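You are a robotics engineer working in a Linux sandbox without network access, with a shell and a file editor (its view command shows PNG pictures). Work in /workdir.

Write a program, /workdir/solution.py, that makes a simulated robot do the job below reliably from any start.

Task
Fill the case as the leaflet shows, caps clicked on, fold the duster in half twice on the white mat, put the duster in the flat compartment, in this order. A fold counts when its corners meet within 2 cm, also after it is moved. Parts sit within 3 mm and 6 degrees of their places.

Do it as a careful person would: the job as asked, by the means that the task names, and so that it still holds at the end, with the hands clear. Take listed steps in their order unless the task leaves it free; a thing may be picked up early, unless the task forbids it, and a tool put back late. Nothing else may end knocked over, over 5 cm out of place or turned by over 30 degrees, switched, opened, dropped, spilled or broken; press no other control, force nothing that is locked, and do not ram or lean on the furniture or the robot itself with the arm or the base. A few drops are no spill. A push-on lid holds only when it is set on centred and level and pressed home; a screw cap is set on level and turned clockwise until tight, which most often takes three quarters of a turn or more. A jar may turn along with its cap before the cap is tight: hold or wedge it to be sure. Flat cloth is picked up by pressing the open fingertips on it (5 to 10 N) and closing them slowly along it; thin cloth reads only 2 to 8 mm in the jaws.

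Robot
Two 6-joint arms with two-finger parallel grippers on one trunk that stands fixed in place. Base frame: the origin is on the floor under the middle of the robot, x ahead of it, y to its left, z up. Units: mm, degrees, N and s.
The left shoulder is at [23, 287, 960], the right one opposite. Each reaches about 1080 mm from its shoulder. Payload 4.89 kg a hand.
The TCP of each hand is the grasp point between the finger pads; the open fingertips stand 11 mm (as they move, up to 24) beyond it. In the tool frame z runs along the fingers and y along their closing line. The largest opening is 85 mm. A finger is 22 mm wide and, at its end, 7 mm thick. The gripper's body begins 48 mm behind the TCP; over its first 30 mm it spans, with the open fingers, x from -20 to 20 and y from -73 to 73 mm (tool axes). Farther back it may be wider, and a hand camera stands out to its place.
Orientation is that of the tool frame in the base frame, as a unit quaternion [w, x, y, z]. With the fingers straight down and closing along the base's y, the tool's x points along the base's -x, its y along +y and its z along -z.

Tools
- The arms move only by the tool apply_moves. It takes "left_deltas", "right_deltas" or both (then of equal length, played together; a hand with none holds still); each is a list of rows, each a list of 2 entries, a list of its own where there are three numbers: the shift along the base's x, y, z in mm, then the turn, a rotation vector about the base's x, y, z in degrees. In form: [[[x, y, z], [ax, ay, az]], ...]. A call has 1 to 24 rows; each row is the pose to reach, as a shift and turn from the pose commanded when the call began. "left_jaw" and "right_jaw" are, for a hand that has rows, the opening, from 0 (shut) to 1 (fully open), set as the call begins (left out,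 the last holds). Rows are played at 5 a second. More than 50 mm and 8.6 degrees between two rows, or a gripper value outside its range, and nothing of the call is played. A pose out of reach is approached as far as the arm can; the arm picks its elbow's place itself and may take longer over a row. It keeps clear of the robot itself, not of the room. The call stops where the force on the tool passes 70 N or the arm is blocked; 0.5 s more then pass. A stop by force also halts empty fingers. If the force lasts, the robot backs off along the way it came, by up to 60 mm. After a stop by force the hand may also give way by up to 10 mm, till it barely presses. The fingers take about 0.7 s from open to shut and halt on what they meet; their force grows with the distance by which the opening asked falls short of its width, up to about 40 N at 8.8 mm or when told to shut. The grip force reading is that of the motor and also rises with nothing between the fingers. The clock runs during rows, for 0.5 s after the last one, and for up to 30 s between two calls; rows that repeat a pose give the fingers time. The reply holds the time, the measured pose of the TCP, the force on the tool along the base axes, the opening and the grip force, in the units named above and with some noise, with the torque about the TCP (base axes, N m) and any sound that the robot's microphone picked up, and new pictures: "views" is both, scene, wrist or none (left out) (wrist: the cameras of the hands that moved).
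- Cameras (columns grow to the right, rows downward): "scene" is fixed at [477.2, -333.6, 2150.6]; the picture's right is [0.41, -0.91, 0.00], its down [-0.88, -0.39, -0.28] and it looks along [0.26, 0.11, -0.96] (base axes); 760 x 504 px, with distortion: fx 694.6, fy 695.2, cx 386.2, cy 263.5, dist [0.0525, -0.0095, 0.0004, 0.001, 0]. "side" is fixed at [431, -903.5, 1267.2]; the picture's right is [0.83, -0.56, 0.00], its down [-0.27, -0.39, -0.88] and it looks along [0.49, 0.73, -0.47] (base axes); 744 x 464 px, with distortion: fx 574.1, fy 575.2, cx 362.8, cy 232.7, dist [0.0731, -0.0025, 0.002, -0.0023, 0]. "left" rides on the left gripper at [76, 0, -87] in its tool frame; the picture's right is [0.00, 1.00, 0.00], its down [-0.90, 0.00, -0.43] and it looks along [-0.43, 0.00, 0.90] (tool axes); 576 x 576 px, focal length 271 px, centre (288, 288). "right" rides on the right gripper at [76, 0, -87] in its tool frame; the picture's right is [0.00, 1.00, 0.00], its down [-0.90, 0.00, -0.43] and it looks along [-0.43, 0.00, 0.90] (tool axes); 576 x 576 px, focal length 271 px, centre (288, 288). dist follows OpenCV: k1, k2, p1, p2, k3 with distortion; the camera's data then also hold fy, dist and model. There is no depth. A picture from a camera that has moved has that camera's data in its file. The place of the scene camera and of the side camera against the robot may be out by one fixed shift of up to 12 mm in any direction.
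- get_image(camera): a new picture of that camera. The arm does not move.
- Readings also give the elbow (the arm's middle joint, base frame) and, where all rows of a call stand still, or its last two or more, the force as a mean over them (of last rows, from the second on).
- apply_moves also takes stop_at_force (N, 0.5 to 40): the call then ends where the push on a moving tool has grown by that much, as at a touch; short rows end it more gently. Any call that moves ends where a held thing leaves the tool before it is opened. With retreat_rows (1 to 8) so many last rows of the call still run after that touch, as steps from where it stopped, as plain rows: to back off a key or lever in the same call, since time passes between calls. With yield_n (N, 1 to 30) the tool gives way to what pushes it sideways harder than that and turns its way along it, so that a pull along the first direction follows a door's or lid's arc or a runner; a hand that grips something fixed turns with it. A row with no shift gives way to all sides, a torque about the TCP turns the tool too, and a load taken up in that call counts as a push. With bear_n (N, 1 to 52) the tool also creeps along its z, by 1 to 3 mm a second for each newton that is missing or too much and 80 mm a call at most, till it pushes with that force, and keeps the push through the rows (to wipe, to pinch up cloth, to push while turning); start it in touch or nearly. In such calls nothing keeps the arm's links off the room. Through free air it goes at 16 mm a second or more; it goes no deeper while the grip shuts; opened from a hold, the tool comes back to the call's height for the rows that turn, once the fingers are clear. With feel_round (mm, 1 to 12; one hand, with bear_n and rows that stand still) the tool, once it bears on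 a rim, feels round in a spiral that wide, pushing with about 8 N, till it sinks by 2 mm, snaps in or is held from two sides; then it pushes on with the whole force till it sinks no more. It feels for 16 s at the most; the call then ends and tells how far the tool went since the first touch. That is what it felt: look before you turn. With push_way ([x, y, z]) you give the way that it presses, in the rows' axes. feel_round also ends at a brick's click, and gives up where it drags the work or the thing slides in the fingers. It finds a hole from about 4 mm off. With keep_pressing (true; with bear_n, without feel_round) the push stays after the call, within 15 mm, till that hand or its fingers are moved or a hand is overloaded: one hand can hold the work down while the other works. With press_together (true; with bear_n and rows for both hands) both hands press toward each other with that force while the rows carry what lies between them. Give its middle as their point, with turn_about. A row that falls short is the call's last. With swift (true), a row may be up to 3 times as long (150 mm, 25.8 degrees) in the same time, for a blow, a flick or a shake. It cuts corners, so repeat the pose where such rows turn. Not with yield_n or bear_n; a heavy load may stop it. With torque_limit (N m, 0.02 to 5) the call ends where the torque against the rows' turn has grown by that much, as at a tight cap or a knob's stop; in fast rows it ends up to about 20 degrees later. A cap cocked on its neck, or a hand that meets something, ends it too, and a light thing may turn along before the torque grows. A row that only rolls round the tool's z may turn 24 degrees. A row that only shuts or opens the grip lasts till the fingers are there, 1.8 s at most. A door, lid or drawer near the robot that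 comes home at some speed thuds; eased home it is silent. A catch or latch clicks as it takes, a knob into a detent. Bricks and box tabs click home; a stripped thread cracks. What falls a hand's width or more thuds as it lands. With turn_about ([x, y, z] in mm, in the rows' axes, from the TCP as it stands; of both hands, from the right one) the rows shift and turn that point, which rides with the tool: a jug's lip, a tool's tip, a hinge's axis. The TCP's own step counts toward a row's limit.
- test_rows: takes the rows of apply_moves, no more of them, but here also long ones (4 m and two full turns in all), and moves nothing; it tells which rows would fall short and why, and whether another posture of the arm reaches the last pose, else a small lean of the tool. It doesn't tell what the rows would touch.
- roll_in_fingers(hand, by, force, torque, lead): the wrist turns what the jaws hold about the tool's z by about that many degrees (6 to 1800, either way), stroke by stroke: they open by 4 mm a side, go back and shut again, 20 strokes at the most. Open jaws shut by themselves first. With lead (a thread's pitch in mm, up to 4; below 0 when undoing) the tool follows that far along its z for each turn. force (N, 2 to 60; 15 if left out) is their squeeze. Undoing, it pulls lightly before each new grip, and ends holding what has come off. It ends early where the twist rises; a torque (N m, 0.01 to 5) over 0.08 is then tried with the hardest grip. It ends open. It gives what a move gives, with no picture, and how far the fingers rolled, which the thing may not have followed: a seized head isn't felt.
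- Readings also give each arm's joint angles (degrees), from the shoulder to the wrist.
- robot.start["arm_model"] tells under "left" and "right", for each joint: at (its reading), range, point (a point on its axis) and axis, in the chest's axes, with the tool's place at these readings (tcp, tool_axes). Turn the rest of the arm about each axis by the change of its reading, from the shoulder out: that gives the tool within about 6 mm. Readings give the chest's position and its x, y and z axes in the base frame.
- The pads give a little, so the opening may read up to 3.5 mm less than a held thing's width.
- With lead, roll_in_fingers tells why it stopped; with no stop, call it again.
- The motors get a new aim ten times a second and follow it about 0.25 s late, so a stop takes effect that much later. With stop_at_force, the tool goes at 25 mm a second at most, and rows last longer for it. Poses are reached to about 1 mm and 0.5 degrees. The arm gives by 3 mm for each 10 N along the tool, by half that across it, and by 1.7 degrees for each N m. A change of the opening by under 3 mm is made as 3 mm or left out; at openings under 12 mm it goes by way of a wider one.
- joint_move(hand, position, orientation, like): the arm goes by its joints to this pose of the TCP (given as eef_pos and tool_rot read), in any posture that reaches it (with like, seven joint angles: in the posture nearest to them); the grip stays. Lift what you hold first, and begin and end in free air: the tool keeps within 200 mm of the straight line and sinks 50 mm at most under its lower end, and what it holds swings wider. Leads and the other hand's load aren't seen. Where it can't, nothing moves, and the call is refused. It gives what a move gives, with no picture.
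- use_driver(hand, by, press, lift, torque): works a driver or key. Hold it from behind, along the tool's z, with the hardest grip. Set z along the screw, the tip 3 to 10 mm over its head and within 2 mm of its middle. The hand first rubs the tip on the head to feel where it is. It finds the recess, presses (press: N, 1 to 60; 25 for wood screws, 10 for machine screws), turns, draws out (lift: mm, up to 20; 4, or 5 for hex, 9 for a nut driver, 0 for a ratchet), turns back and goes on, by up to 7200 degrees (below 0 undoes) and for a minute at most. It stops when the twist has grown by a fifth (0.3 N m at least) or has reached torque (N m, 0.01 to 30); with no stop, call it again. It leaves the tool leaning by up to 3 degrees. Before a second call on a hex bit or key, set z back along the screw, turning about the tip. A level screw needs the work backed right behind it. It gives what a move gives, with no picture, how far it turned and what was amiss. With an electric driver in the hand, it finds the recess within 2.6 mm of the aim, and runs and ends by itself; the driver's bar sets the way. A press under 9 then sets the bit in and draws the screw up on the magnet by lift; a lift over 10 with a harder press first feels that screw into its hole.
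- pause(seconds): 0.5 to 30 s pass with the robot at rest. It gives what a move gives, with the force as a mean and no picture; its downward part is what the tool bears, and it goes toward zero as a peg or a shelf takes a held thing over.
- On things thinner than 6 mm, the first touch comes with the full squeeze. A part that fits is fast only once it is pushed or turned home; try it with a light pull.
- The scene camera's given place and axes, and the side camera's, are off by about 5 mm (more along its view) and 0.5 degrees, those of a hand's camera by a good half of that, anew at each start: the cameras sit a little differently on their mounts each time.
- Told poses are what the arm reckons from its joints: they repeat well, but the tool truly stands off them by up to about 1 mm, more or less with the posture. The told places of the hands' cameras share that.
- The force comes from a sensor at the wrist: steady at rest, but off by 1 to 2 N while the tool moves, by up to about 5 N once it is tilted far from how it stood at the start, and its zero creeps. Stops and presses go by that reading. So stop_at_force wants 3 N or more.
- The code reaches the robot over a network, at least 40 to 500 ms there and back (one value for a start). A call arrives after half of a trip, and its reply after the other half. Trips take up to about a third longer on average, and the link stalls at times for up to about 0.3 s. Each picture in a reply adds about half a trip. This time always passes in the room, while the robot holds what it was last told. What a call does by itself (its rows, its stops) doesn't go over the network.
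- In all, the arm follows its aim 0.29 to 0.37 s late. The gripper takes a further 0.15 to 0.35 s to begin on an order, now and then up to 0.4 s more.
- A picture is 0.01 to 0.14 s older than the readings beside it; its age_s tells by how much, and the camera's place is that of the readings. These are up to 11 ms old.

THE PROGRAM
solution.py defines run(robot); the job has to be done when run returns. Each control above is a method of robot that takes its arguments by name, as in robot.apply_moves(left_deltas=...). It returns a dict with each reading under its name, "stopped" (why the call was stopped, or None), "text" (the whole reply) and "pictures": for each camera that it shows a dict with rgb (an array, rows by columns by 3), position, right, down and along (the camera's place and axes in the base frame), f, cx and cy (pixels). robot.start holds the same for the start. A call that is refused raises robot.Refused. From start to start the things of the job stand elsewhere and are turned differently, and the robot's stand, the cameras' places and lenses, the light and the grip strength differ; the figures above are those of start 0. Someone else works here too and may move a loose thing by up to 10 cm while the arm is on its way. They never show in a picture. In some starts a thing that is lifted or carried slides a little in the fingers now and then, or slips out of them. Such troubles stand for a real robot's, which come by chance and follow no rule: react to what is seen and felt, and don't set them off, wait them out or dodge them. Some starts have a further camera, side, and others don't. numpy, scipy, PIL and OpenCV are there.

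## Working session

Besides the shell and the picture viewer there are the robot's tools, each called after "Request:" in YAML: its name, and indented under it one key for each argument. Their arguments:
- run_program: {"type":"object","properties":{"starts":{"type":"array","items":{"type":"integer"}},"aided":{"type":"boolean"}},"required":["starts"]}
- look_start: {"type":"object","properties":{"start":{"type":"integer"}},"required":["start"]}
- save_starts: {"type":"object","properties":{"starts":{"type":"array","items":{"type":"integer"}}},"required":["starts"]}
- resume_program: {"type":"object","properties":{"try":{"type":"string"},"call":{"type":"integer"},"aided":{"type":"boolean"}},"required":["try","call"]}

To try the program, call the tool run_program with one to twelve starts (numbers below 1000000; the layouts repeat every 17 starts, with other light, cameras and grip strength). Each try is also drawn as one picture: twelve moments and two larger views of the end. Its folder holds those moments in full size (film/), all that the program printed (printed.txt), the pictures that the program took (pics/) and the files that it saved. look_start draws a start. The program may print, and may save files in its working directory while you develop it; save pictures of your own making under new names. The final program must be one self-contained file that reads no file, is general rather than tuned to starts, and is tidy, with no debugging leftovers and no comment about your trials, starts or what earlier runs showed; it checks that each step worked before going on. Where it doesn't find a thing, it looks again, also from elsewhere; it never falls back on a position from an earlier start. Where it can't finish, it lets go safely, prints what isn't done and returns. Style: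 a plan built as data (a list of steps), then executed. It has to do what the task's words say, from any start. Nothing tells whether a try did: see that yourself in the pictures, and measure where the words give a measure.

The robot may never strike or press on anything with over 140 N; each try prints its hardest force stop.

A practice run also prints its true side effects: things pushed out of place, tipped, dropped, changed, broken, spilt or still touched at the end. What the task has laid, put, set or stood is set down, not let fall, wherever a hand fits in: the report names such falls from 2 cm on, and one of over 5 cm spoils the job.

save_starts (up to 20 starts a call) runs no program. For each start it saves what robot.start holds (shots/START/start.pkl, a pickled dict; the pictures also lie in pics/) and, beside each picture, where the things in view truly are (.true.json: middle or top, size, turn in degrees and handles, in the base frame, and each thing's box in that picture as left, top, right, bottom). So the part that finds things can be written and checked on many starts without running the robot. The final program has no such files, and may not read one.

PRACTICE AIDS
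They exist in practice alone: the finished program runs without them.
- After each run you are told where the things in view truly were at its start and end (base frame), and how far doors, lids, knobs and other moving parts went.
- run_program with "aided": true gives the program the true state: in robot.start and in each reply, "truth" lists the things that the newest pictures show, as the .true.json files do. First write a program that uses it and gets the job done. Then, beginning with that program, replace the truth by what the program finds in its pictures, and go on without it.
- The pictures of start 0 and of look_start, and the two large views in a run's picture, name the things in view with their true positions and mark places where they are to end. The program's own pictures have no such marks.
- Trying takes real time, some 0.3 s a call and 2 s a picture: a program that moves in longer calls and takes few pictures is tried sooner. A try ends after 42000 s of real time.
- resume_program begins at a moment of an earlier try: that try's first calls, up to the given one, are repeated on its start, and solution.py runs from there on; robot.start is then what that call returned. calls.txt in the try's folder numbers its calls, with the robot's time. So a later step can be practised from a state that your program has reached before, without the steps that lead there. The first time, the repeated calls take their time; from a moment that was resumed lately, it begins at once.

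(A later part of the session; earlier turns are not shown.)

```bash
cd /workdir && sed -n 420,545p src/g_duster.py && cat src/z_plan.py && cat src/f_outline.py
```

```text
        """Lift the duster by its middle line, so that the halves hang together, and lay them on the mat.

        They are then shifted until one end stands out over the case's wall, where a finger gets under it.
        """
        case = self.follow_case()
        a, b, c, d = min((np.roll(self.outline.square(), k, 0) for k in range(4)),
                         key=lambda q: abs(wrap(bearing(q[2] + q[3] - q[0] - q[1]) - LINE)))
        spine, inward = (c + d - a - b) / 2, unit(b + c - a - d)
        span = norm(spine) - 40
        grips = {hand: self.plan_grip(hand, (a + b + c + d) / 4 + unit(spine) * side * span / 2, inward,
                                      bearing(-side * spine)) for hand, side in SIDES.items()}
        end = case.place((-143, LEDGE - OVERHANG + norm(spine) / 2))
        if not (all(grips.values()) and self.pinch(grips, 44)
                and self.lay_halves(vec(max(end[0], self.mat[0] - 140), self.mat[1] - 25), 90, span - 2, 0)
                and self.lay_halves(end, case.yaw + 90, span - 3, WALL - FLOOR)):
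            raise Trouble("the duster slipped from the fingers")
        self.let_go()
        self.check_halves()

    def check_halves(self):
        if self.look(self.bench.case.place((-85, LEDGE + 70)), 300, 4).misfit(SIDE - 2, SIDE / 2 - 3) > 13:
            raise Trouble("the halves do not lie on each other")

    def take_end(self):
        """Slip a finger under the end that stands out over the case's wall, and shut the other on it.

        Returns the hand's lean.
        """
        rig, view = self.rig, self.outline.plan.view
        a, b = self.outline.corners()[:2]
        case, rim = self.follow_case(view), view.on_plane(view.project(at(b + (a - b) * 0.45, FLOOR + 4)), WALL)
        (along, across), slant, low = case.local(rim), tilt(heading(case.yaw + 90), SLANT), BED + 6.5
        if not (3 < LEDGE - across < 45 and abs(along - COMPARTMENT[0]) < 50):
            raise Trouble("the duster's end does not lie on the wall")

        def pose(before, z, gap=60):
            rotation = slant * tool(case.yaw, lean)
            edge = at(case.place((along, LEDGE - before)), z) + slant.apply(UP) * 11 * np.sin(np.radians(lean))
            return edge + rotation.apply(vec(0, gap / 2, -fingertips(gap))), rotation

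        outside = LEDGE - across + 10
        for lean in range(0, 40, 2):
            if rig.arms[LEFT].slack(*pose(outside, low + 30)) > 12:
                break
        rig.travel({LEFT: pose(outside, low + 30)}, LEVEL - 30, jaw=60)
        rig.move({LEFT: [pose(outside, low + 8), pose(outside, low)]}, step=12, dwell=1)
        rig.move({LEFT: [pose(5, low), pose(5, low), pose(3, WALL + 1)]}, step=7)
        for gap in (44, 30, 16, 5, 0):
            rig.go(LEFT, *pose(3, WALL + 1, gap), jaw=gap, dwell=1 if gap else 3)
        self.holding.add(LEFT)
        return lean

    def quarter(self):
        """Take the end that lies on the wall by its faces, and fold it over onto the other end."""
        rig, lean = self.rig, self.take_end()
        if rig.gap(LEFT) < BOTH_PLIES:
            self.let_go(opening=30)
            self.check_halves()
            lean = self.take_end()
        if rig.gap(LEFT) < BOTH_PLIES:
            raise Trouble("not both layers of its end came into the jaws")
        c, d = self.outline.corners()[2:]
        first = self.bench.case.yaw + 90
        swing = wrap(bearing(c - d) + 90 - first)
        way = heading(first + swing)
        start, end = self.tips(LEFT)[:2], c + (d - c) * 0.45
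        arc = ((0.08, 58, 30), (0.25, 84, 8), (0.48, 96, -12), (0.72, 80, -32), (0.91, 44, -45), (1, 11, -45))
        path = [(at(start + (end - start) * f, FLOOR + z),
                 tilt(heading(first + swing * f), angle) * tool(first + swing * f - 90, lean * max(1 - 1.4 * f, 0)))
                for f, z, angle in arc]
        if not self.carry({LEFT: path}, step=28, dwell=1):
            raise Trouble("the duster's end slipped from the fingers")
        rig.shift([LEFT], rig.rotation(LEFT).apply(vec(0, -10, 0)), jaw=20, dwell=2)
        rig.shift([LEFT], at(way * 36, 8), step=12)
        self.let_go()
        self.even_up((c + d) / 2 - way * 60, 4, 10.5)

    def even_up(self, place, height, tolerance):
        """Check that the quarters lie on each other, and stroke the upper two into place where they fall short."""
        short, way = self.look(place, 240, height).shortfall()
        for _ in range(2):
            if short > 11 and self.outline.misfit(SIDE / 2, SIDE / 2) < 22:
                self.stroke(self.outline.middle, self.outline.middle + way * (short - 2), height)
                short, way = self.look(place, 240, height).shortfall()
        if short > 15 or self.outline.misfit(SIDE / 2, SIDE / 2) > tolerance or self.outline.rumpled():
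            raise Trouble("the quarters do not lie on each other")

    def take_fold(self, depth):
        """Pin the folded duster `depth` inside its second fold, and sweep that fold up with the other finger."""
        a, b = self.outline.corners()[:2]
        inward, opening = heading(bearing(b - a) + 90), 44
        grip = self.plan_grip(LEFT, (a + b) / 2 + inward * (depth - opening / 2), inward, bearing(inward) - 90)
        if not grip:
            raise Trouble("the duster lies where no hand fits in")
        grip.rise = 4 * PLY
        if not self.set_down({LEFT: grip}, opening):
            return False
        grip.rise -= 0.3
        for gap in (36, 28, 20, 12, 5, 0):
            self.bear({LEFT: grip}, gap, (opening - gap) / 2, dwell=1 if gap else 3)
        self.carry({LEFT: [(at(self.tips(LEFT)[:2] - inward * 6, FLOOR + 12), grip.upright)]}, step=6, dwell=3)
        return self.rig.gap(LEFT) > 2.2

    def stow(self):
        """Draw the folded duster by its second fold into the compartment."""
        case = self.follow_case()
        for depth in (23, 27, 31):
            if self.take_fold(depth):
                break
            self.let_go(opening=14)
            self.even_up(self.outline.middle, 4, 12)
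        else:
            raise Trouble("the folded duster could not be taken up")
        self.carry({LEFT: [(at(case.place(COMPARTMENT + (-7, aside)), z), tool(case.yaw))
                           for aside, z in ((150, FLOOR + 45), (0, FLOOR + 45), (-50, BED + 10))]}, step=20)
        self.let_go(opening=14)
        self.even_up(case.place(COMPARTMENT), 7, 12)
        beyond = np.abs(self.follow_case(self.outline.plan.view).local(self.outline.points) - COMPARTMENT) - HOLLOW / 2
        if beyond.max() > 2:
            raise Trouble("the duster does not lie inside the compartment")


# ---------------------------------------------------------------- the job

@dataclass
class Step:
    """One step of the job. Its action checks its own work, and raises Trouble where that is amiss."""
    label: str
    worker: str
    action: str
    arguments: tuple = ()
    back_to: str = ""  # the step from which to go on after such trouble


SPREAD = "spread the duster"
PLAN = [
    Step("find the case", "bench", "locate_case"),
    Step("find the parts", "bench", "survey"),
    Step("put the tube in", "bench", "seat", ("tube",)),
    Step("put the bottle in", "bench", "seat", ("bottle",)),
    Step("put the blower in", "bench", "seat", ("blower",)),
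    Step("put the blue eyepiece in", "bench", "seat", ("blue eyepiece",)),
    Step("put the yellow eyepiece in", "bench", "seat", ("yellow eyepiece",)),
    Step("put the red eyepiece in", "bench", "seat", ("red eyepiece",)),
    Step("cap the bottle", "bench", "cap", ("teal cap", "bottle")),
    Step("cap the tube", "bench", "cap", ("green cap", "tube")),
    Step("cap the blue eyepiece", "bench", "cap", ("white cap", "blue eyepiece")),
    Step("cap the yellow eyepiece", "bench", "cap", ("white cap", "yellow eyepiece")),
    Step("cap the red eyepiece", "bench", "cap", ("white cap", "red eyepiece")),
    Step("find the mat", "duster", "locate_mat"),
    Step(SPREAD, "duster", "spread", back_to=SPREAD),
    Step("fold the duster in half", "duster", "halve", back_to=SPREAD),
    Step("fold it in half again", "duster", "quarter", back_to=SPREAD),
    Step("put it in the compartment", "duster", "stow", back_to=SPREAD),
]
RETRIES = 9


def run(robot):
    rig = Rig(robot)
    bench = Bench(rig)
    duster = Duster(rig, bench)
    workers, labels = {"bench": bench, "duster": duster}, [step.label for step in PLAN]
    index, retries = 0, RETRIES
    while index < len(PLAN):
        step = PLAN[index]
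        try:
            getattr(workers[step.worker], step.action)(*step.arguments)
            index += 1
        except (Trouble, robot.Refused) as trouble:
            print(f"Could not {step.label}: {trouble}.")
            if not (step.back_to and retries):
                break
            index, retries = labels.index(step.back_to), retries - 1
    for finish in (bench.put_back, duster.put_down, lambda: rig.travel(PARKED, LEVEL + 100)):
        with contextlib.suppress(robot.Refused):
            finish()
    print("Not done: " + "; ".join(labels[index:]) if labels[index:] else "Done.")


# ---------------------------------------------------------------- the duster's outline

SIDE = 270.0  # side of the duster
EAR = 70.0  # a corner that is turned over by less than this falls open when the duster is lifted
BITE = 19.0  # how far from its end the hanging duster is taken


def purple_mask(rgb, seen, least):
    """Where a picture is more purple than `least`, after white balance."""
    rgb = cv2.GaussianBlur(rgb.astype(np.float32), (0, 0), 0.8)
    grey = rgb.min(-1)
    white = np.median(rgb[seen & (grey >= np.percentile(grey[seen], 90))], axis=0)
    r, g, b = np.moveaxis(rgb * (200 / np.maximum(white, 1)), -1, 0)
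    mask = ((r + b) / 2 - g > least * (g + 25)) & (r > 0.97 * g) & (b > (1 + least / 2) * g) & (r < 1.25 * b)
    return cv2.morphologyEx((mask & seen).astype(np.uint8), cv2.MORPH_CLOSE, np.ones((3, 3)))


def fit_line(points):
    """A point on the line through the points, and its direction from the first to the last."""
    middle = points.mean(0)
    along = np.linalg.svd(points - middle, full_matrices=False)[2][0]
    return middle, along * np.sign(along @ (points[-1] - points[0]))


def meet(first, second):
    return first[0] + first[1] * cross2(second[0] - first[0], second[1]) / (cross2(first[1], second[1]) + 1e-9)


class Outline:
    """The duster's silhouette on the table, counter-clockwise in steps of 1 mm."""

    def __init__(self, plan):
        self.plan = plan
        contours, _ = cv2.findContours(purple_mask(plan.rgb, plan.seen, 0.16), cv2.RETR_EXTERNAL, cv2.CHAIN_APPROX_NONE)
        largest = max(contours, key=cv2.contourArea, default=None)
        if largest is None or cv2.contourArea(largest) * plan.scale ** 2 < 2500:
            raise Trouble("the duster is not in view")
        hidden = cv2.dilate((~plan.seen).astype(np.uint8), np.ones((7, 7)))
        self.whole = not hidden[largest[:, 0, 1], largest[:, 0, 0]].any()
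        points = plan.place(largest[:, 0])
        if cross2(points, np.roll(points, -1, 0)).sum() < 0:
            points = points[::-1]
        points = np.mean([np.roll(points, k, 0) for k in (-2, -1, 0, 1, 2)], axis=0)
        loop = np.vstack([points, points[:1]])
        run = np.concatenate([[0], np.cumsum(np.linalg.norm(np.diff(loop, axis=0), axis=1))])
        self.points = np.column_stack([np.interp(np.arange(0, run[-1]), run, loop[:, k]) for k in (0, 1)])
        moments = cv2.moments(self.points.astype(np.float32))
        self.cover = moments["m00"] / SIDE ** 2
        self.middle = vec(moments["m10"], moments["m01"]) / moments["m00"]

    def point(self, index):
        return self.points[index % len(self.points)]

    def depth(self, place):
        """How far inside the outline a place lies."""
        return cv2.pointPolygonTest(self.points.astype(np.float32), tuple(map(float, place)), True)

    def nearest(self, place):
        return int(np.linalg.norm(self.points - place, axis=1).argmin())

    def box(self):
        """The corners of the smallest enclosing oblong that is nearly square, counter-clockwise."""
        frames = [np.array([heading(angle), heading(angle + 90)]) for angle in np.arange(0, 90, 0.5)]
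        frame = min(frames, key=lambda frame: np.sum(np.ptp(self.points @ frame.T, axis=0) ** 4))
        local = self.points @ frame.T
        return [np.where(far, local.max(0), local.min(0)) @ frame for far in ((0, 0), (1, 0), (1, 1), (0, 1))]

    def ear(self):
        """The corner of the enclosing square that is missing most, and the place on the fold that cuts it off."""
        corner = min(self.box(), key=self.depth)
        return corner, self.point(self.nearest(corner) + np.arange(-12, 13)).mean(0)

    def corners(self):
        """The corners of the four-sided shape that fits the outline, counter-clockwise from the near right."""
        box = cv2.boxPoints(cv2.minAreaRect(self.points.astype(np.float32))).astype(float)
        box = np.array(sorted(box, key=lambda corner: bearing(corner - self.middle)))
        sides = []
        for first, last in zip(box, np.roll(box, -1, 0)):
            side = first, unit(last - first)
            between = np.abs((self.points - (first + last) / 2) @ side[1]) < 0.42 * norm(last - first)
            for band in (18, 9, 5):
                near = between & (np.abs(cross2(self.points - side[0], side[1])) < band)
                side = fit_line(self.points[near]) if near.sum() > 30 else side
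            sides.append(side)
        return np.array([meet(sides[i - 1], sides[i]) for i in range(4)])

    def square(self):
        """The corners, with the far one, which may be turned up, where the other three put it."""
        corners = self.corners()
        far = corners[:, 0].argmax()
        corners[far] = corners[far - 1] + corners[far - 3] - corners[far - 2]
        return corners

    def flat(self, tolerance):
        """Whether the duster lies spread out, but for an ear at its far corner."""
        return self.misfit(SIDE - 4, SIDE - 4, EAR) < tolerance

    def misfit(self, length, width, ear=0.0):
        """By how many millimetres the outline misses an oblong of this size, at its worst."""
        corners = self.square() if ear else self.corners()
        sides = np.linalg.norm(corners - np.roll(corners, 1, 0), axis=1)
        sizes = min(np.abs(sides - np.roll([length, width] * 2, k)).max() for k in (0, 1))
        gaps = [abs(self.depth(corner)) for corner in sorted(corners, key=lambda corner: -corner[0])]
        ear = min(ear, gaps[0])
        gaps[0] -= ear
        lacking = (length * width - ear ** 2 - self.cover * SIDE ** 2) / (length + width)
        return max(sizes, *gaps, lacking, 99 * (not self.whole))

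    def rumpled(self):
        """Whether an edge or a sharp crease runs across the inner part."""
        shade = np.log1p(cv2.GaussianBlur(self.plan.rgb.mean(-1), (0, 0), 1.0))
        inside = cv2.fillPoly(np.zeros(shade.shape, np.uint8), [self.plan.cell(self.points).astype(np.int32)], 1)
        return (cv2.erode(inside, np.ones((57, 57))) * (np.hypot(*np.gradient(shade)) > 0.045)).sum() > 35

    def shortfall(self):
        """By how much the top layer ends short of the far left corner, and the way in which it does.

        Its edge shows as a sharp end to the shadow that it casts on the layer below.
        """
        far_right, corner, near_left = self.corners()[1:]
        along, inward = unit(near_left - corner), unit(far_right - corner)
        grey, (run, depth) = self.plan.rgb.mean(-1), np.mgrid[10:100, 0:49]
        rises = []
        for slant in np.arange(-0.2, 0.21, 0.02):
            cells = self.plan.cell(corner + run[..., None] * along + (depth + slant * run)[..., None] * inward)
            shade = np.log1p(cv2.remap(grey, cells.astype(np.float32), None, cv2.INTER_LINEAR))
            rises.append(np.percentile(shade[:, 4:] - shade[:, :-4], 35, axis=0) * (depth[0, 4:] + slant * 100 > 4))
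        rise = np.max(rises, axis=0)
        edges = [i + 2 for i in range(3, len(rise)) if rise[i] >= max(0.06, *rise[i - 3:i + 4])]
        return max(edges, default=0), -inward


def silhouette(view):
    """The duster in a picture, with the thin line that it makes where it is seen edge-on."""
    mask, grey = purple_mask(view.rgb, view.free > 0, 0.08), view.rgb.min(-1)
    thin = cv2.morphologyEx(grey, cv2.MORPH_BLACKHAT, np.ones((7, 7))) > 0.12 * grey + 8
    return mask | (thin & cv2.dilate(cv2.erode(mask, np.ones((3, 3))), np.ones((61, 61))) & view.free)


class Dangle:
    """The lowest end of the hanging duster, carved out of space by pictures from several sides."""

    def __init__(self, views, top):
        points = top + np.mgrid[-130:131:2.5, -130:131:2.5, -410:-90:2.5].reshape(3, -1).T
        masks = [cv2.dilate(silhouette(view), np.ones((7, 7))) for view in views]
        for view, mask in zip(views, masks):
            column, row = np.clip(view.project(points).round().astype(int), 0, len(mask) - 1).T
            points = points[mask[row, column] > 0]
        self.end = None
        if len(points) < 200:
            return
        end = points[points[:, 2] < np.sort(points[:, 2])[3] + 4].mean(0)
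        shell = points[np.abs(np.linalg.norm(points - end, axis=1) - 28) < 6]
        if not len(shell):
            return
        self.end, self.inward, self.offset = end, unit(shell.mean(0) - end), end - top
        hold = self.inside(BITE)
        sights = np.array([bearing(hold - view.position) for view in views])
        widths = []
        for view, mask, sight in zip(views, masks, sights):
            line = hold + np.arange(-40, 41)[:, None] * at(heading(sight + 90), 0)
            inside = view.sample(view.project(line), mask) > 0
            widths.append(inside[40:].cumprod().sum() + inside[39::-1].cumprod().sum() - 8)
        bearings = np.arange(-90, 90, 5)
        shares = np.abs(np.sin(np.radians(bearings[:, None] - sights)))
        sizes = np.clip(shares @ widths / (shares ** 2).sum(1), 25, 60)
        self.bearing = bearings[((shares * sizes[:, None] - widths) ** 2).sum(1).argmin()]  # of the end's face

    def inside(self, depth):
        return self.end + self.inward * depth
```

```bash
cd /workdir && cat src/a_base.py src/b_rig.py src/c_set.py
```

```text
"""Fill the eyepiece case, click the caps on, fold the duster twice and put it away."""
import contextlib
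import itertools
from dataclasses import dataclass

import cv2
import numpy as np
from scipy.optimize import least_squares
from scipy.spatial.transform import Rotation

LEFT, RIGHT = "left", "right"
HANDS = (LEFT, RIGHT)
UP = np.array([0.0, 0.0, 1.0])
JAW_MAX = 85.0
CAMERA = np.array([76.0, 0.0, -87.0])  # hand camera in the tool frame
TIP = 24.0  # how far the shut fingertips stand beyond the TCP


class Trouble(Exception):
    """A step cannot be finished."""


# ---------------------------------------------------------------- geometry

def vec(*values):
    return np.array(values, float)


def at(xy, z):
    return vec(xy[0], xy[1], z)


def norm(v):
    return float(np.linalg.norm(v))


def unit(v):
    return np.asarray(v, float) / max(norm(v), 1e-9)


def heading(angle):
    return vec(np.cos(np.radians(angle)), np.sin(np.radians(angle)))


def bearing(v):
    return float(np.degrees(np.arctan2(v[1], v[0])))


def wrap(angle, period=360.0):
    return (angle + period / 2) % period - period / 2


def ramp(x, zero, one):
    return np.clip((x - zero) / (one - zero), 0, 1)


def cross2(a, b):
    return a[..., 0] * b[..., 1] - a[..., 1] * b[..., 0]


def turn(axis, angle):
    return Rotation.from_euler(axis, angle, degrees=True)


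def tool(yaw=0.0, lean=0.0):
    """Fingers down, closing across the bearing `yaw`, their tips leaning towards it by `lean`."""
    return turn("z", yaw) * turn("y", -lean) * Rotation.from_quat([0, 1, 0, 0])


# ---------------------------------------------------------------- arm

class Arm:
    """Reach of one arm, from the robot's own arm model."""

    def __init__(self, model, chest):
        points = np.array(model["point"], float)
        axes = np.array(model["axis"], float)
        tcp = np.array(model["tcp"], float)
        along = np.array(model["tool_axes"], float)[2]
        flat = lambda v: v - axes[1] * (v @ axes[1])
        self.base = points[0] + chest
        self.upper = norm(flat(points[3] - points[1]))
        self.fore = norm(flat(points[4] - points[3]))
        self.hand = float((tcp - points[5]) @ along)
        wrist = tcp - self.hand * along
        self.knuckle = norm(wrist - points[5])
        self.offset = float((wrist - points[0]) @ axes[1])

    def plane(self, position, rotation):
        """Bearing of the arm's plane, and the way from the shoulder to the forearm's end."""
        along = rotation.apply(UP)
        wrist = position - self.hand * along - self.base
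        radius = max(norm(wrist[:2]), abs(self.offset) + 1)
        azimuth = bearing(wrist) - np.degrees(np.arcsin(self.offset / radius))
        normal = at(heading(azimuth + 90), 0)
        end = wrist - self.offset * normal - self.knuckle * unit(np.cross(along, normal))
        return azimuth, end

    def slack(self, position, rotation):
        """Millimetres that the arm has to spare at this pose, before it is stretched out or meets its shoulder."""
        wrist = position - self.hand * rotation.apply(UP) - self.base
        return min(self.upper + self.fore - norm(self.plane(position, rotation)[1]),
                   norm(wrist[:2]) - 280 + 0.8 * max(wrist[2] - 72, 0))

    def radial(self, position):
        return bearing(np.asarray(position)[:2] - self.base[:2])

    def eased(self, position, rotation, slack=18.0):
        """The rotation, leaned outwards or inwards no more than it takes to reach the position."""
        axis = at(heading(self.radial(position) - 90), 0)
        outwards = 1 if norm(position[:2] - self.base[:2]) > 500 else -1
        for lean in outwards * np.arange(0, 62, 2):
            leaned = Rotation.from_rotvec(axis * lean, degrees=True) * rotation
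            if self.slack(position, leaned) >= slack:
                break
        return leaned

    def bend(self, position, rotation):
        """Angle of the first wrist joint, which ends at 273 degrees."""
        azimuth, end = self.plane(position, rotation)
        out, along, reach = at(heading(azimuth), 0), rotation.apply(UP), norm(end)
        fore = np.arccos(np.clip((self.fore ** 2 + reach ** 2 - self.upper ** 2) / (2 * self.fore * reach), -1, 1))
        return float(np.degrees(np.arctan2(end @ out, end[2]) + fore + np.arctan2(along @ out, -along[2])))

    def skew(self, position, rotation):
        """Angle between the hand and the arm's plane; at 90 degrees the wrist locks."""
        normal = at(heading(self.plane(position, rotation)[0] + 90), 0)
        return float(np.degrees(np.arcsin(abs(rotation.apply(UP) @ normal))))

    def twist(self, position, rotation):
        """Turn of the last wrist joint, 0 with the camera towards the shoulder."""
        normal = at(heading(self.plane(position, rotation)[0] + 90), 0)
        local = rotation.inv().apply(normal)
        return float(np.degrees(np.arctan2(-local[0], local[1])))


# ---------------------------------------------------------------- cameras

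class View:
    """One picture with the camera's place and lens."""

    def __init__(self, picture, mount=None, jaws_open=False):
        self.rgb = np.ascontiguousarray(picture["rgb"])
        self.free = np.ones(self.rgb.shape[:2], np.uint8)  # where the picture shows the room
        if mount is not None:
            self.free[318:] = 0
            self.free[318:440, 212:364] = jaws_open
        self.told_position = np.array(picture["position"], float)
        told = np.column_stack([picture[k] for k in ("right", "down", "along")])
        self.told_axes = Rotation.from_matrix(told).as_matrix()
        self.focal = vec(picture["f"], picture.get("fy", picture["f"]))
        self.centre = vec(picture["cx"], picture["cy"]) - 0.5
        self.dist = np.array(picture.get("dist", np.zeros(5)), float)
        self.correct(np.zeros(6) if mount is None else mount)

    def correct(self, mount):
        """Apply a shift (mm) and a turn (degrees) of the camera, both in its own axes."""
        self.position = self.told_position + self.told_axes @ mount[:3]
        self.axes = self.told_axes @ Rotation.from_rotvec(mount[3:], degrees=True).as_matrix()

    def project(self, points):
        local = (np.asarray(points, float) - self.position) @ self.axes
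        depth = np.maximum(local[..., 2], 1.0)
        x, y = np.clip(local[..., 0] / depth, -2, 2), np.clip(local[..., 1] / depth, -2, 2)
        k1, k2, p1, p2, k3 = self.dist
        r2 = x * x + y * y
        gain = 1 + r2 * (k1 + r2 * (k2 + r2 * k3))
        bent = np.stack([x * gain + 2 * p1 * x * y + p2 * (r2 + 2 * x * x),
                         y * gain + 2 * p2 * x * y + p1 * (r2 + 2 * y * y)], -1)
        return bent * self.focal + self.centre

    def on_plane(self, pixels, z):
        """Where the rays through the pixels meet the height z."""
        pixels = np.asarray(pixels, float)
        scaled = ((pixels - self.centre) / self.focal).reshape(-1, 1, 2)
        ideal = cv2.undistortPoints(scaled, np.eye(3), self.dist).reshape(pixels.shape)
        rays = np.concatenate([ideal, np.ones_like(ideal[..., :1])], -1) @ self.axes.T
        return self.position + rays * ((z - self.position[2]) / rays[..., 2])[..., None]

    def sees(self, pixels):
        """Whether pixels lie in the picture and are not known to be hidden."""
        inside = ((pixels >= 2) & (pixels < vec(*self.free.shape[::-1]) - 3)).all(-1)
        return inside & (self.sample(pixels, self.free) > 0)

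    def hide(self, points):
        """Take what lies behind a solid, given by points round it, for unseen."""
        cv2.fillConvexPoly(self.free, cv2.convexHull(self.project(points).round().astype(np.int32)), 0)

    def sample(self, pixels, image=None):
        image = self.rgb if image is None else image
        grid = np.asarray(pixels, np.float32)
        flat = grid.reshape(-1, grid.shape[-2] if grid.ndim > 1 else 1, 2)
        values = cv2.remap(image, flat, None, cv2.INTER_LINEAR, borderMode=cv2.BORDER_REPLICATE)
        return values.reshape(grid.shape[:-1] + image.shape[2:])


class Plan:
    """A picture redrawn as a ground plan at one height; columns run along x, rows along y."""

    def __init__(self, view, middle, half, z, scale=1.0):
        self.view, self.scale = view, scale
        self.origin = np.asarray(middle[:2], float) - half
        xs, ys = (np.arange(0, 2 * h, scale) for h in np.broadcast_to(half, 2))
        x, y = np.meshgrid(xs + self.origin[0], ys + self.origin[1])
        self.pixels = view.project(np.stack([x, y, np.full_like(x, z)], -1))
        self.seen = view.sees(self.pixels)

    def of(self, image):
        """An image that is aligned with the picture, redrawn; zero where the picture shows nothing."""
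        values = self.view.sample(self.pixels, image.astype(np.float32))
        values[~self.seen] = 0
        return values

    @property
    def rgb(self):
        return self.of(self.view.rgb)

    def ring_mean(self, image, inner, outer):
        """For each cell, the mean of the redrawn image over a ring (mm) round it."""
        reach = np.arange(-np.ceil(outer / self.scale), np.ceil(outer / self.scale) + 1) * self.scale
        radius = np.hypot(*np.meshgrid(reach, reach))
        soft = self.scale / 2
        kernel = ramp(radius, outer + soft, outer - soft) * (ramp(radius, inner - soft, inner + soft) if inner else 1)
        return cv2.filter2D(self.of(image), -1, kernel / kernel.sum(), borderType=cv2.BORDER_CONSTANT)

    def peaks(self, score, least, apart, count):
        """(score, place) of the best cells, at least `apart` mm from each other."""
        score, found = score.astype(np.float32), []
        while len(found) < count:
            _, best, _, cell = cv2.minMaxLoc(score)
            if best < least:
                break
            found.append((best, self.place(cell)))
            cv2.circle(score, cell, int(apart / self.scale), 0, -1)
        return found

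    def place(self, cells):
        return self.origin + np.asarray(cells, float) * self.scale

    def places(self):
        return self.place(np.stack(np.indices(self.seen.shape)[::-1], -1))

    def cell(self, places):
        return (np.asarray(places, float)[..., :2] - self.origin) / self.scale


# ---------------------------------------------------------------- motion

class Rig:
    """The robot's controls, with absolute poses and the latest readings."""

    def __init__(self, robot):
        self.robot = robot
        self.reading = robot.start
        chest = np.array(robot.start["chest position"], float)
        self.arms = {hand: Arm(robot.start["arm_model"][hand], chest) for hand in HANDS}
        self.mounts = {hand: np.zeros(6) for hand in HANDS}
        self.snaps = 0

    def position(self, hand):
        return np.array(self.reading[hand + "_eef_pos"], float)

    def rotation(self, hand):
        w, x, y, z = self.reading[hand + "_tool_rot"]
        return Rotation.from_quat([x, y, z, w])

    def force(self, hand):
        return np.array(self.reading[hand + "_contact_force"], float)

    def gap(self, hand):
        return float(self.reading[hand + "_finger_gap"])

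    def call(self, control, **arguments):
        reply = getattr(self.robot, control)(**arguments)
        if LEFT + "_eef_pos" in reply:
            self.reading = reply
        self.snaps += any(sound in str(reply.get("heard")) for sound in ("snap", "click"))
        return reply

    def view(self, camera):
        reply = self.call("get_image", camera=camera)
        return View(reply["pictures"][camera], self.mounts.get(camera), camera in HANDS and self.gap(camera) > 80)

    def turning(self, hand, start, end):
        """Rotation along a leg as a function of its fraction, never through the wrist's stop."""
        first, last = (self.arms[hand].twist(*pose) for pose in (start, end))
        roll = first - last if abs(first - last) > 130 else 0.0
        rest = (end[1] * turn("z", -roll) * start[1].inv()).as_rotvec()
        angle = abs(roll) + np.degrees(norm(rest))
        return angle, lambda f: Rotation.from_rotvec(rest * f) * start[1] * turn("z", roll * f)

    def move(self, paths, jaw=None, step=46.0, spin=8.0, dwell=0, **options):
        """Take each hand through its list of (position, rotation); None keeps either as it is.

        Returns why the robot stopped early, or None.
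        """
        rows = {hand: [] for hand in paths}
        now = {hand: (self.position(hand), self.rotation(hand)) for hand in paths}
        for leg in zip(*paths.values()):
            ends = {hand: (now[hand][0] if p is None else np.asarray(p, float),
                           now[hand][1] if r is None else r) for hand, (p, r) in zip(paths, leg)}
            turns = {hand: self.turning(hand, now[hand], ends[hand]) for hand in paths}
            count = max(max(norm(ends[h][0] - now[h][0]) / step, turns[h][0] / spin) for h in paths)
            count = max(1, int(np.ceil(count - 1e-6)))
            for hand in paths:
                shift = ends[hand][0] - now[hand][0]
                rows[hand] += [(now[hand][0] + shift * i / count, turns[hand][1](i / count))
                               for i in range(1, count + 1)]
            now = ends
        for poses in rows.values():
            poses += poses[-1:] * dwell
        total = len(next(iter(rows.values())))
        size = int(np.ceil(total / np.ceil(total / 24)))
        origins = {hand: (self.position(hand), self.rotation(hand)) for hand in paths}
        for first in range(0, total, size):
            arguments = dict(options)
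            for hand, poses in rows.items():
                p0, r0 = poses[first - 1] if first else origins[hand]
                arguments[hand + "_deltas"] = [
                    [(p - p0).tolist(), (r * r0.inv()).as_rotvec(degrees=True).tolist()]
                    for p, r in poses[first:first + size]]
                opening = jaw.get(hand) if isinstance(jaw, dict) else jaw
                if opening is not None:
                    arguments[hand + "_jaw"] = float(np.clip(opening / JAW_MAX, 0, 1))
            stopped = self.call("apply_moves", **arguments)["stopped"]
            if stopped:
                return stopped
        return None

    def go(self, hand, position=None, rotation=None, **options):
        return self.move({hand: [(position, rotation)]}, **options)

    def shift(self, hands, by, **options):
        return self.move({hand: [(self.position(hand) + by, None)] for hand in hands}, **options)

    def stay(self, hands, **options):
        return self.move({hand: [(None, None)] for hand in hands}, **options)

    def travel(self, goals, level, **options):
        """Go to each hand's (position, rotation), sideways only at or above the height `level`."""
        paths = {}
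        for hand, (position, rotation) in goals.items():
            arm, here, held = self.arms[hand], self.position(hand), self.rotation(hand)
            rise, above = at(here, max(here[2], level)), at(position, max(position[2], level))
            paths[hand] = [(rise, arm.eased(rise, held, 8)), (above, arm.eased(above, rotation, 8)),
                           (position, rotation)]
        stands = {hand: [self.position(hand)] + [p for p, _ in path] for hand, path in paths.items()}
        legs = [i for i in range(3) if i == 1 or any(norm(s[i + 1] - s[i]) > 1 for s in stands.values())]
        return self.move({hand: [path[i] for i in legs] for hand, path in paths.items()}, **options)

    def viewpoint(self, hand, target, distance, yaw, lean=0.0):
        """Tool pose that has the target in the middle of the free part of the hand's picture."""
        ray = turn("y", -6).apply(UP)
        for extra in range(0, 45, 3):
            rotation = tool(yaw, lean + extra)
            position = target - rotation.apply(CAMERA + ray * distance)
            if self.arms[hand].slack(position, rotation) > 15:
                break
        return position, rotation


# ---------------------------------------------------------------- the set and its case

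@dataclass
class Kind:
    """One sort of part. All are round and stand upright; heights count from the foot."""
    radius: float
    height: float
    grip: float  # height of the finger pads' hold; 0 is as low as the table allows
    marks: list  # rings that give it away: (colours, height, inner and outer radius, share that will do)
    edges: list  # circles that show sharply: (height, radius, degrees to each side of the camera)
    count: int = 1


def eyepiece(colour):
    marks = [(colour, 62, 11.5, 14.5, 1), ("lens", 61, 0, 8, 0.9), (f"{colour} lens dark", 44, 13, 17, 0.8)]
    return Kind(18.5, 62, 46, marks, [(62, 14.9, 180), (62, 11.1, 180)])


def cap(colour, radius, count=1):
    marks = [(colour, 14, 0, radius / 2, 1), (colour, 14, radius - 4, radius - 1.5, 1),
             ("table", 7, radius + 6, radius + 10, 0.9), (f"not {colour}", 7, radius + 4, radius + 8, 1)]
    return Kind(radius, 14, 0, marks, [(14, radius - 0.1, 180)], count)


KINDS = {
    "blower": Kind(22.5, 102, 42, [("orange", 18, 10, 16, 1), ("orange", 43, 15, 22, 1), ("orange", 66, 11, 17, 1)],
                   [(71.5, 5.5, 80)]),
    "red eyepiece": eyepiece("red"),
    "yellow eyepiece": eyepiece("yellow"),
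    "blue eyepiece": eyepiece("blue"),
    "tube": Kind(19.5, 78, 56, [("yellow white", 78, 16.5, 19, 1), ("yellow", 78, 16.5, 19, 0.6),
                                ("table teal white", 76, 0, 11, 0.9)], [(78, 19.1, 180), (78, 15.9, 180)]),
    "bottle": Kind(13, 80, 48, [("white", 80, 0, 7.5, 1), ("not white", 80, 10, 15, 0.35), ("teal", 30, 0, 15, 0.3),
                                ("teal white", 25, 0, 11, 0.9), ("teal white", 55, 0, 11, 0.9),
                                ("table teal", 52, 10, 12.5, 0.5), ("not white", 10, 17, 23, 0.75)],
                   [(80, 8, 180), (65, 8.2, 70), (44, 12.7, 70)]),
    "green cap": cap("green", 22.5),
    "white cap": cap("white", 19, 3),
    "teal cap": cap("teal", 11),
}
BULB = (43.0, vec(22.8, 22.8, 35.6))  # the blower's bulb: height of its middle, and its half axes
TABLE = 740.0
WALL = TABLE + 24  # top of the case
RIM = TABLE + 22  # top of the block with the holes
BED = TABLE + 5  # floor of the holes and of the compartment
MAT = 336.0
CASE = vec(324, 198)
PITCH = 62.0
# Places in the case's own axes: from its middle towards the holes, and to the left of that.
DOTS = {"red": vec(34.5, PITCH), "yellow": vec(34.5, 0), "blue": vec(34.5, -PITCH)}
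HOLES = {"red eyepiece": vec(60.5, PITCH), "yellow eyepiece": vec(60.5, 0), "blue eyepiece": vec(60.5, -PITCH),
         "blower": vec(125.5, PITCH), "bottle": vec(125.5, 0), "tube": vec(125.5, -PITCH)}
OVERLAP = 11.0  # how far a cap reaches down over its part
COMPARTMENT = vec(-65.5, 0)
HOLLOW = vec(182, 188)  # size of the compartment


class Case:
    def __init__(self, middle, yaw):
        self.middle, self.yaw = np.asarray(middle, float), float(yaw)

    @classmethod
    def through(cls, dots):
        """The case whose dots lie at the given places."""
        names = [name for name in DOTS if name in dots]
        case = cls((0, 0), wrap(bearing(dots[names[0]] - dots[names[-1]]) - 90))
        return cls(np.mean([dots[name] - case.place(DOTS[name]) for name in names], axis=0), case.yaw)

    def place(self, local):
        local = np.asarray(local, float)
        return self.middle + local[..., :1] * heading(self.yaw) + local[..., 1:] * heading(self.yaw + 90)

    def local(self, places):
        return (np.asarray(places, float)[..., :2] - self.middle) @ np.column_stack(
            [heading(self.yaw), heading(self.yaw + 90)])
```

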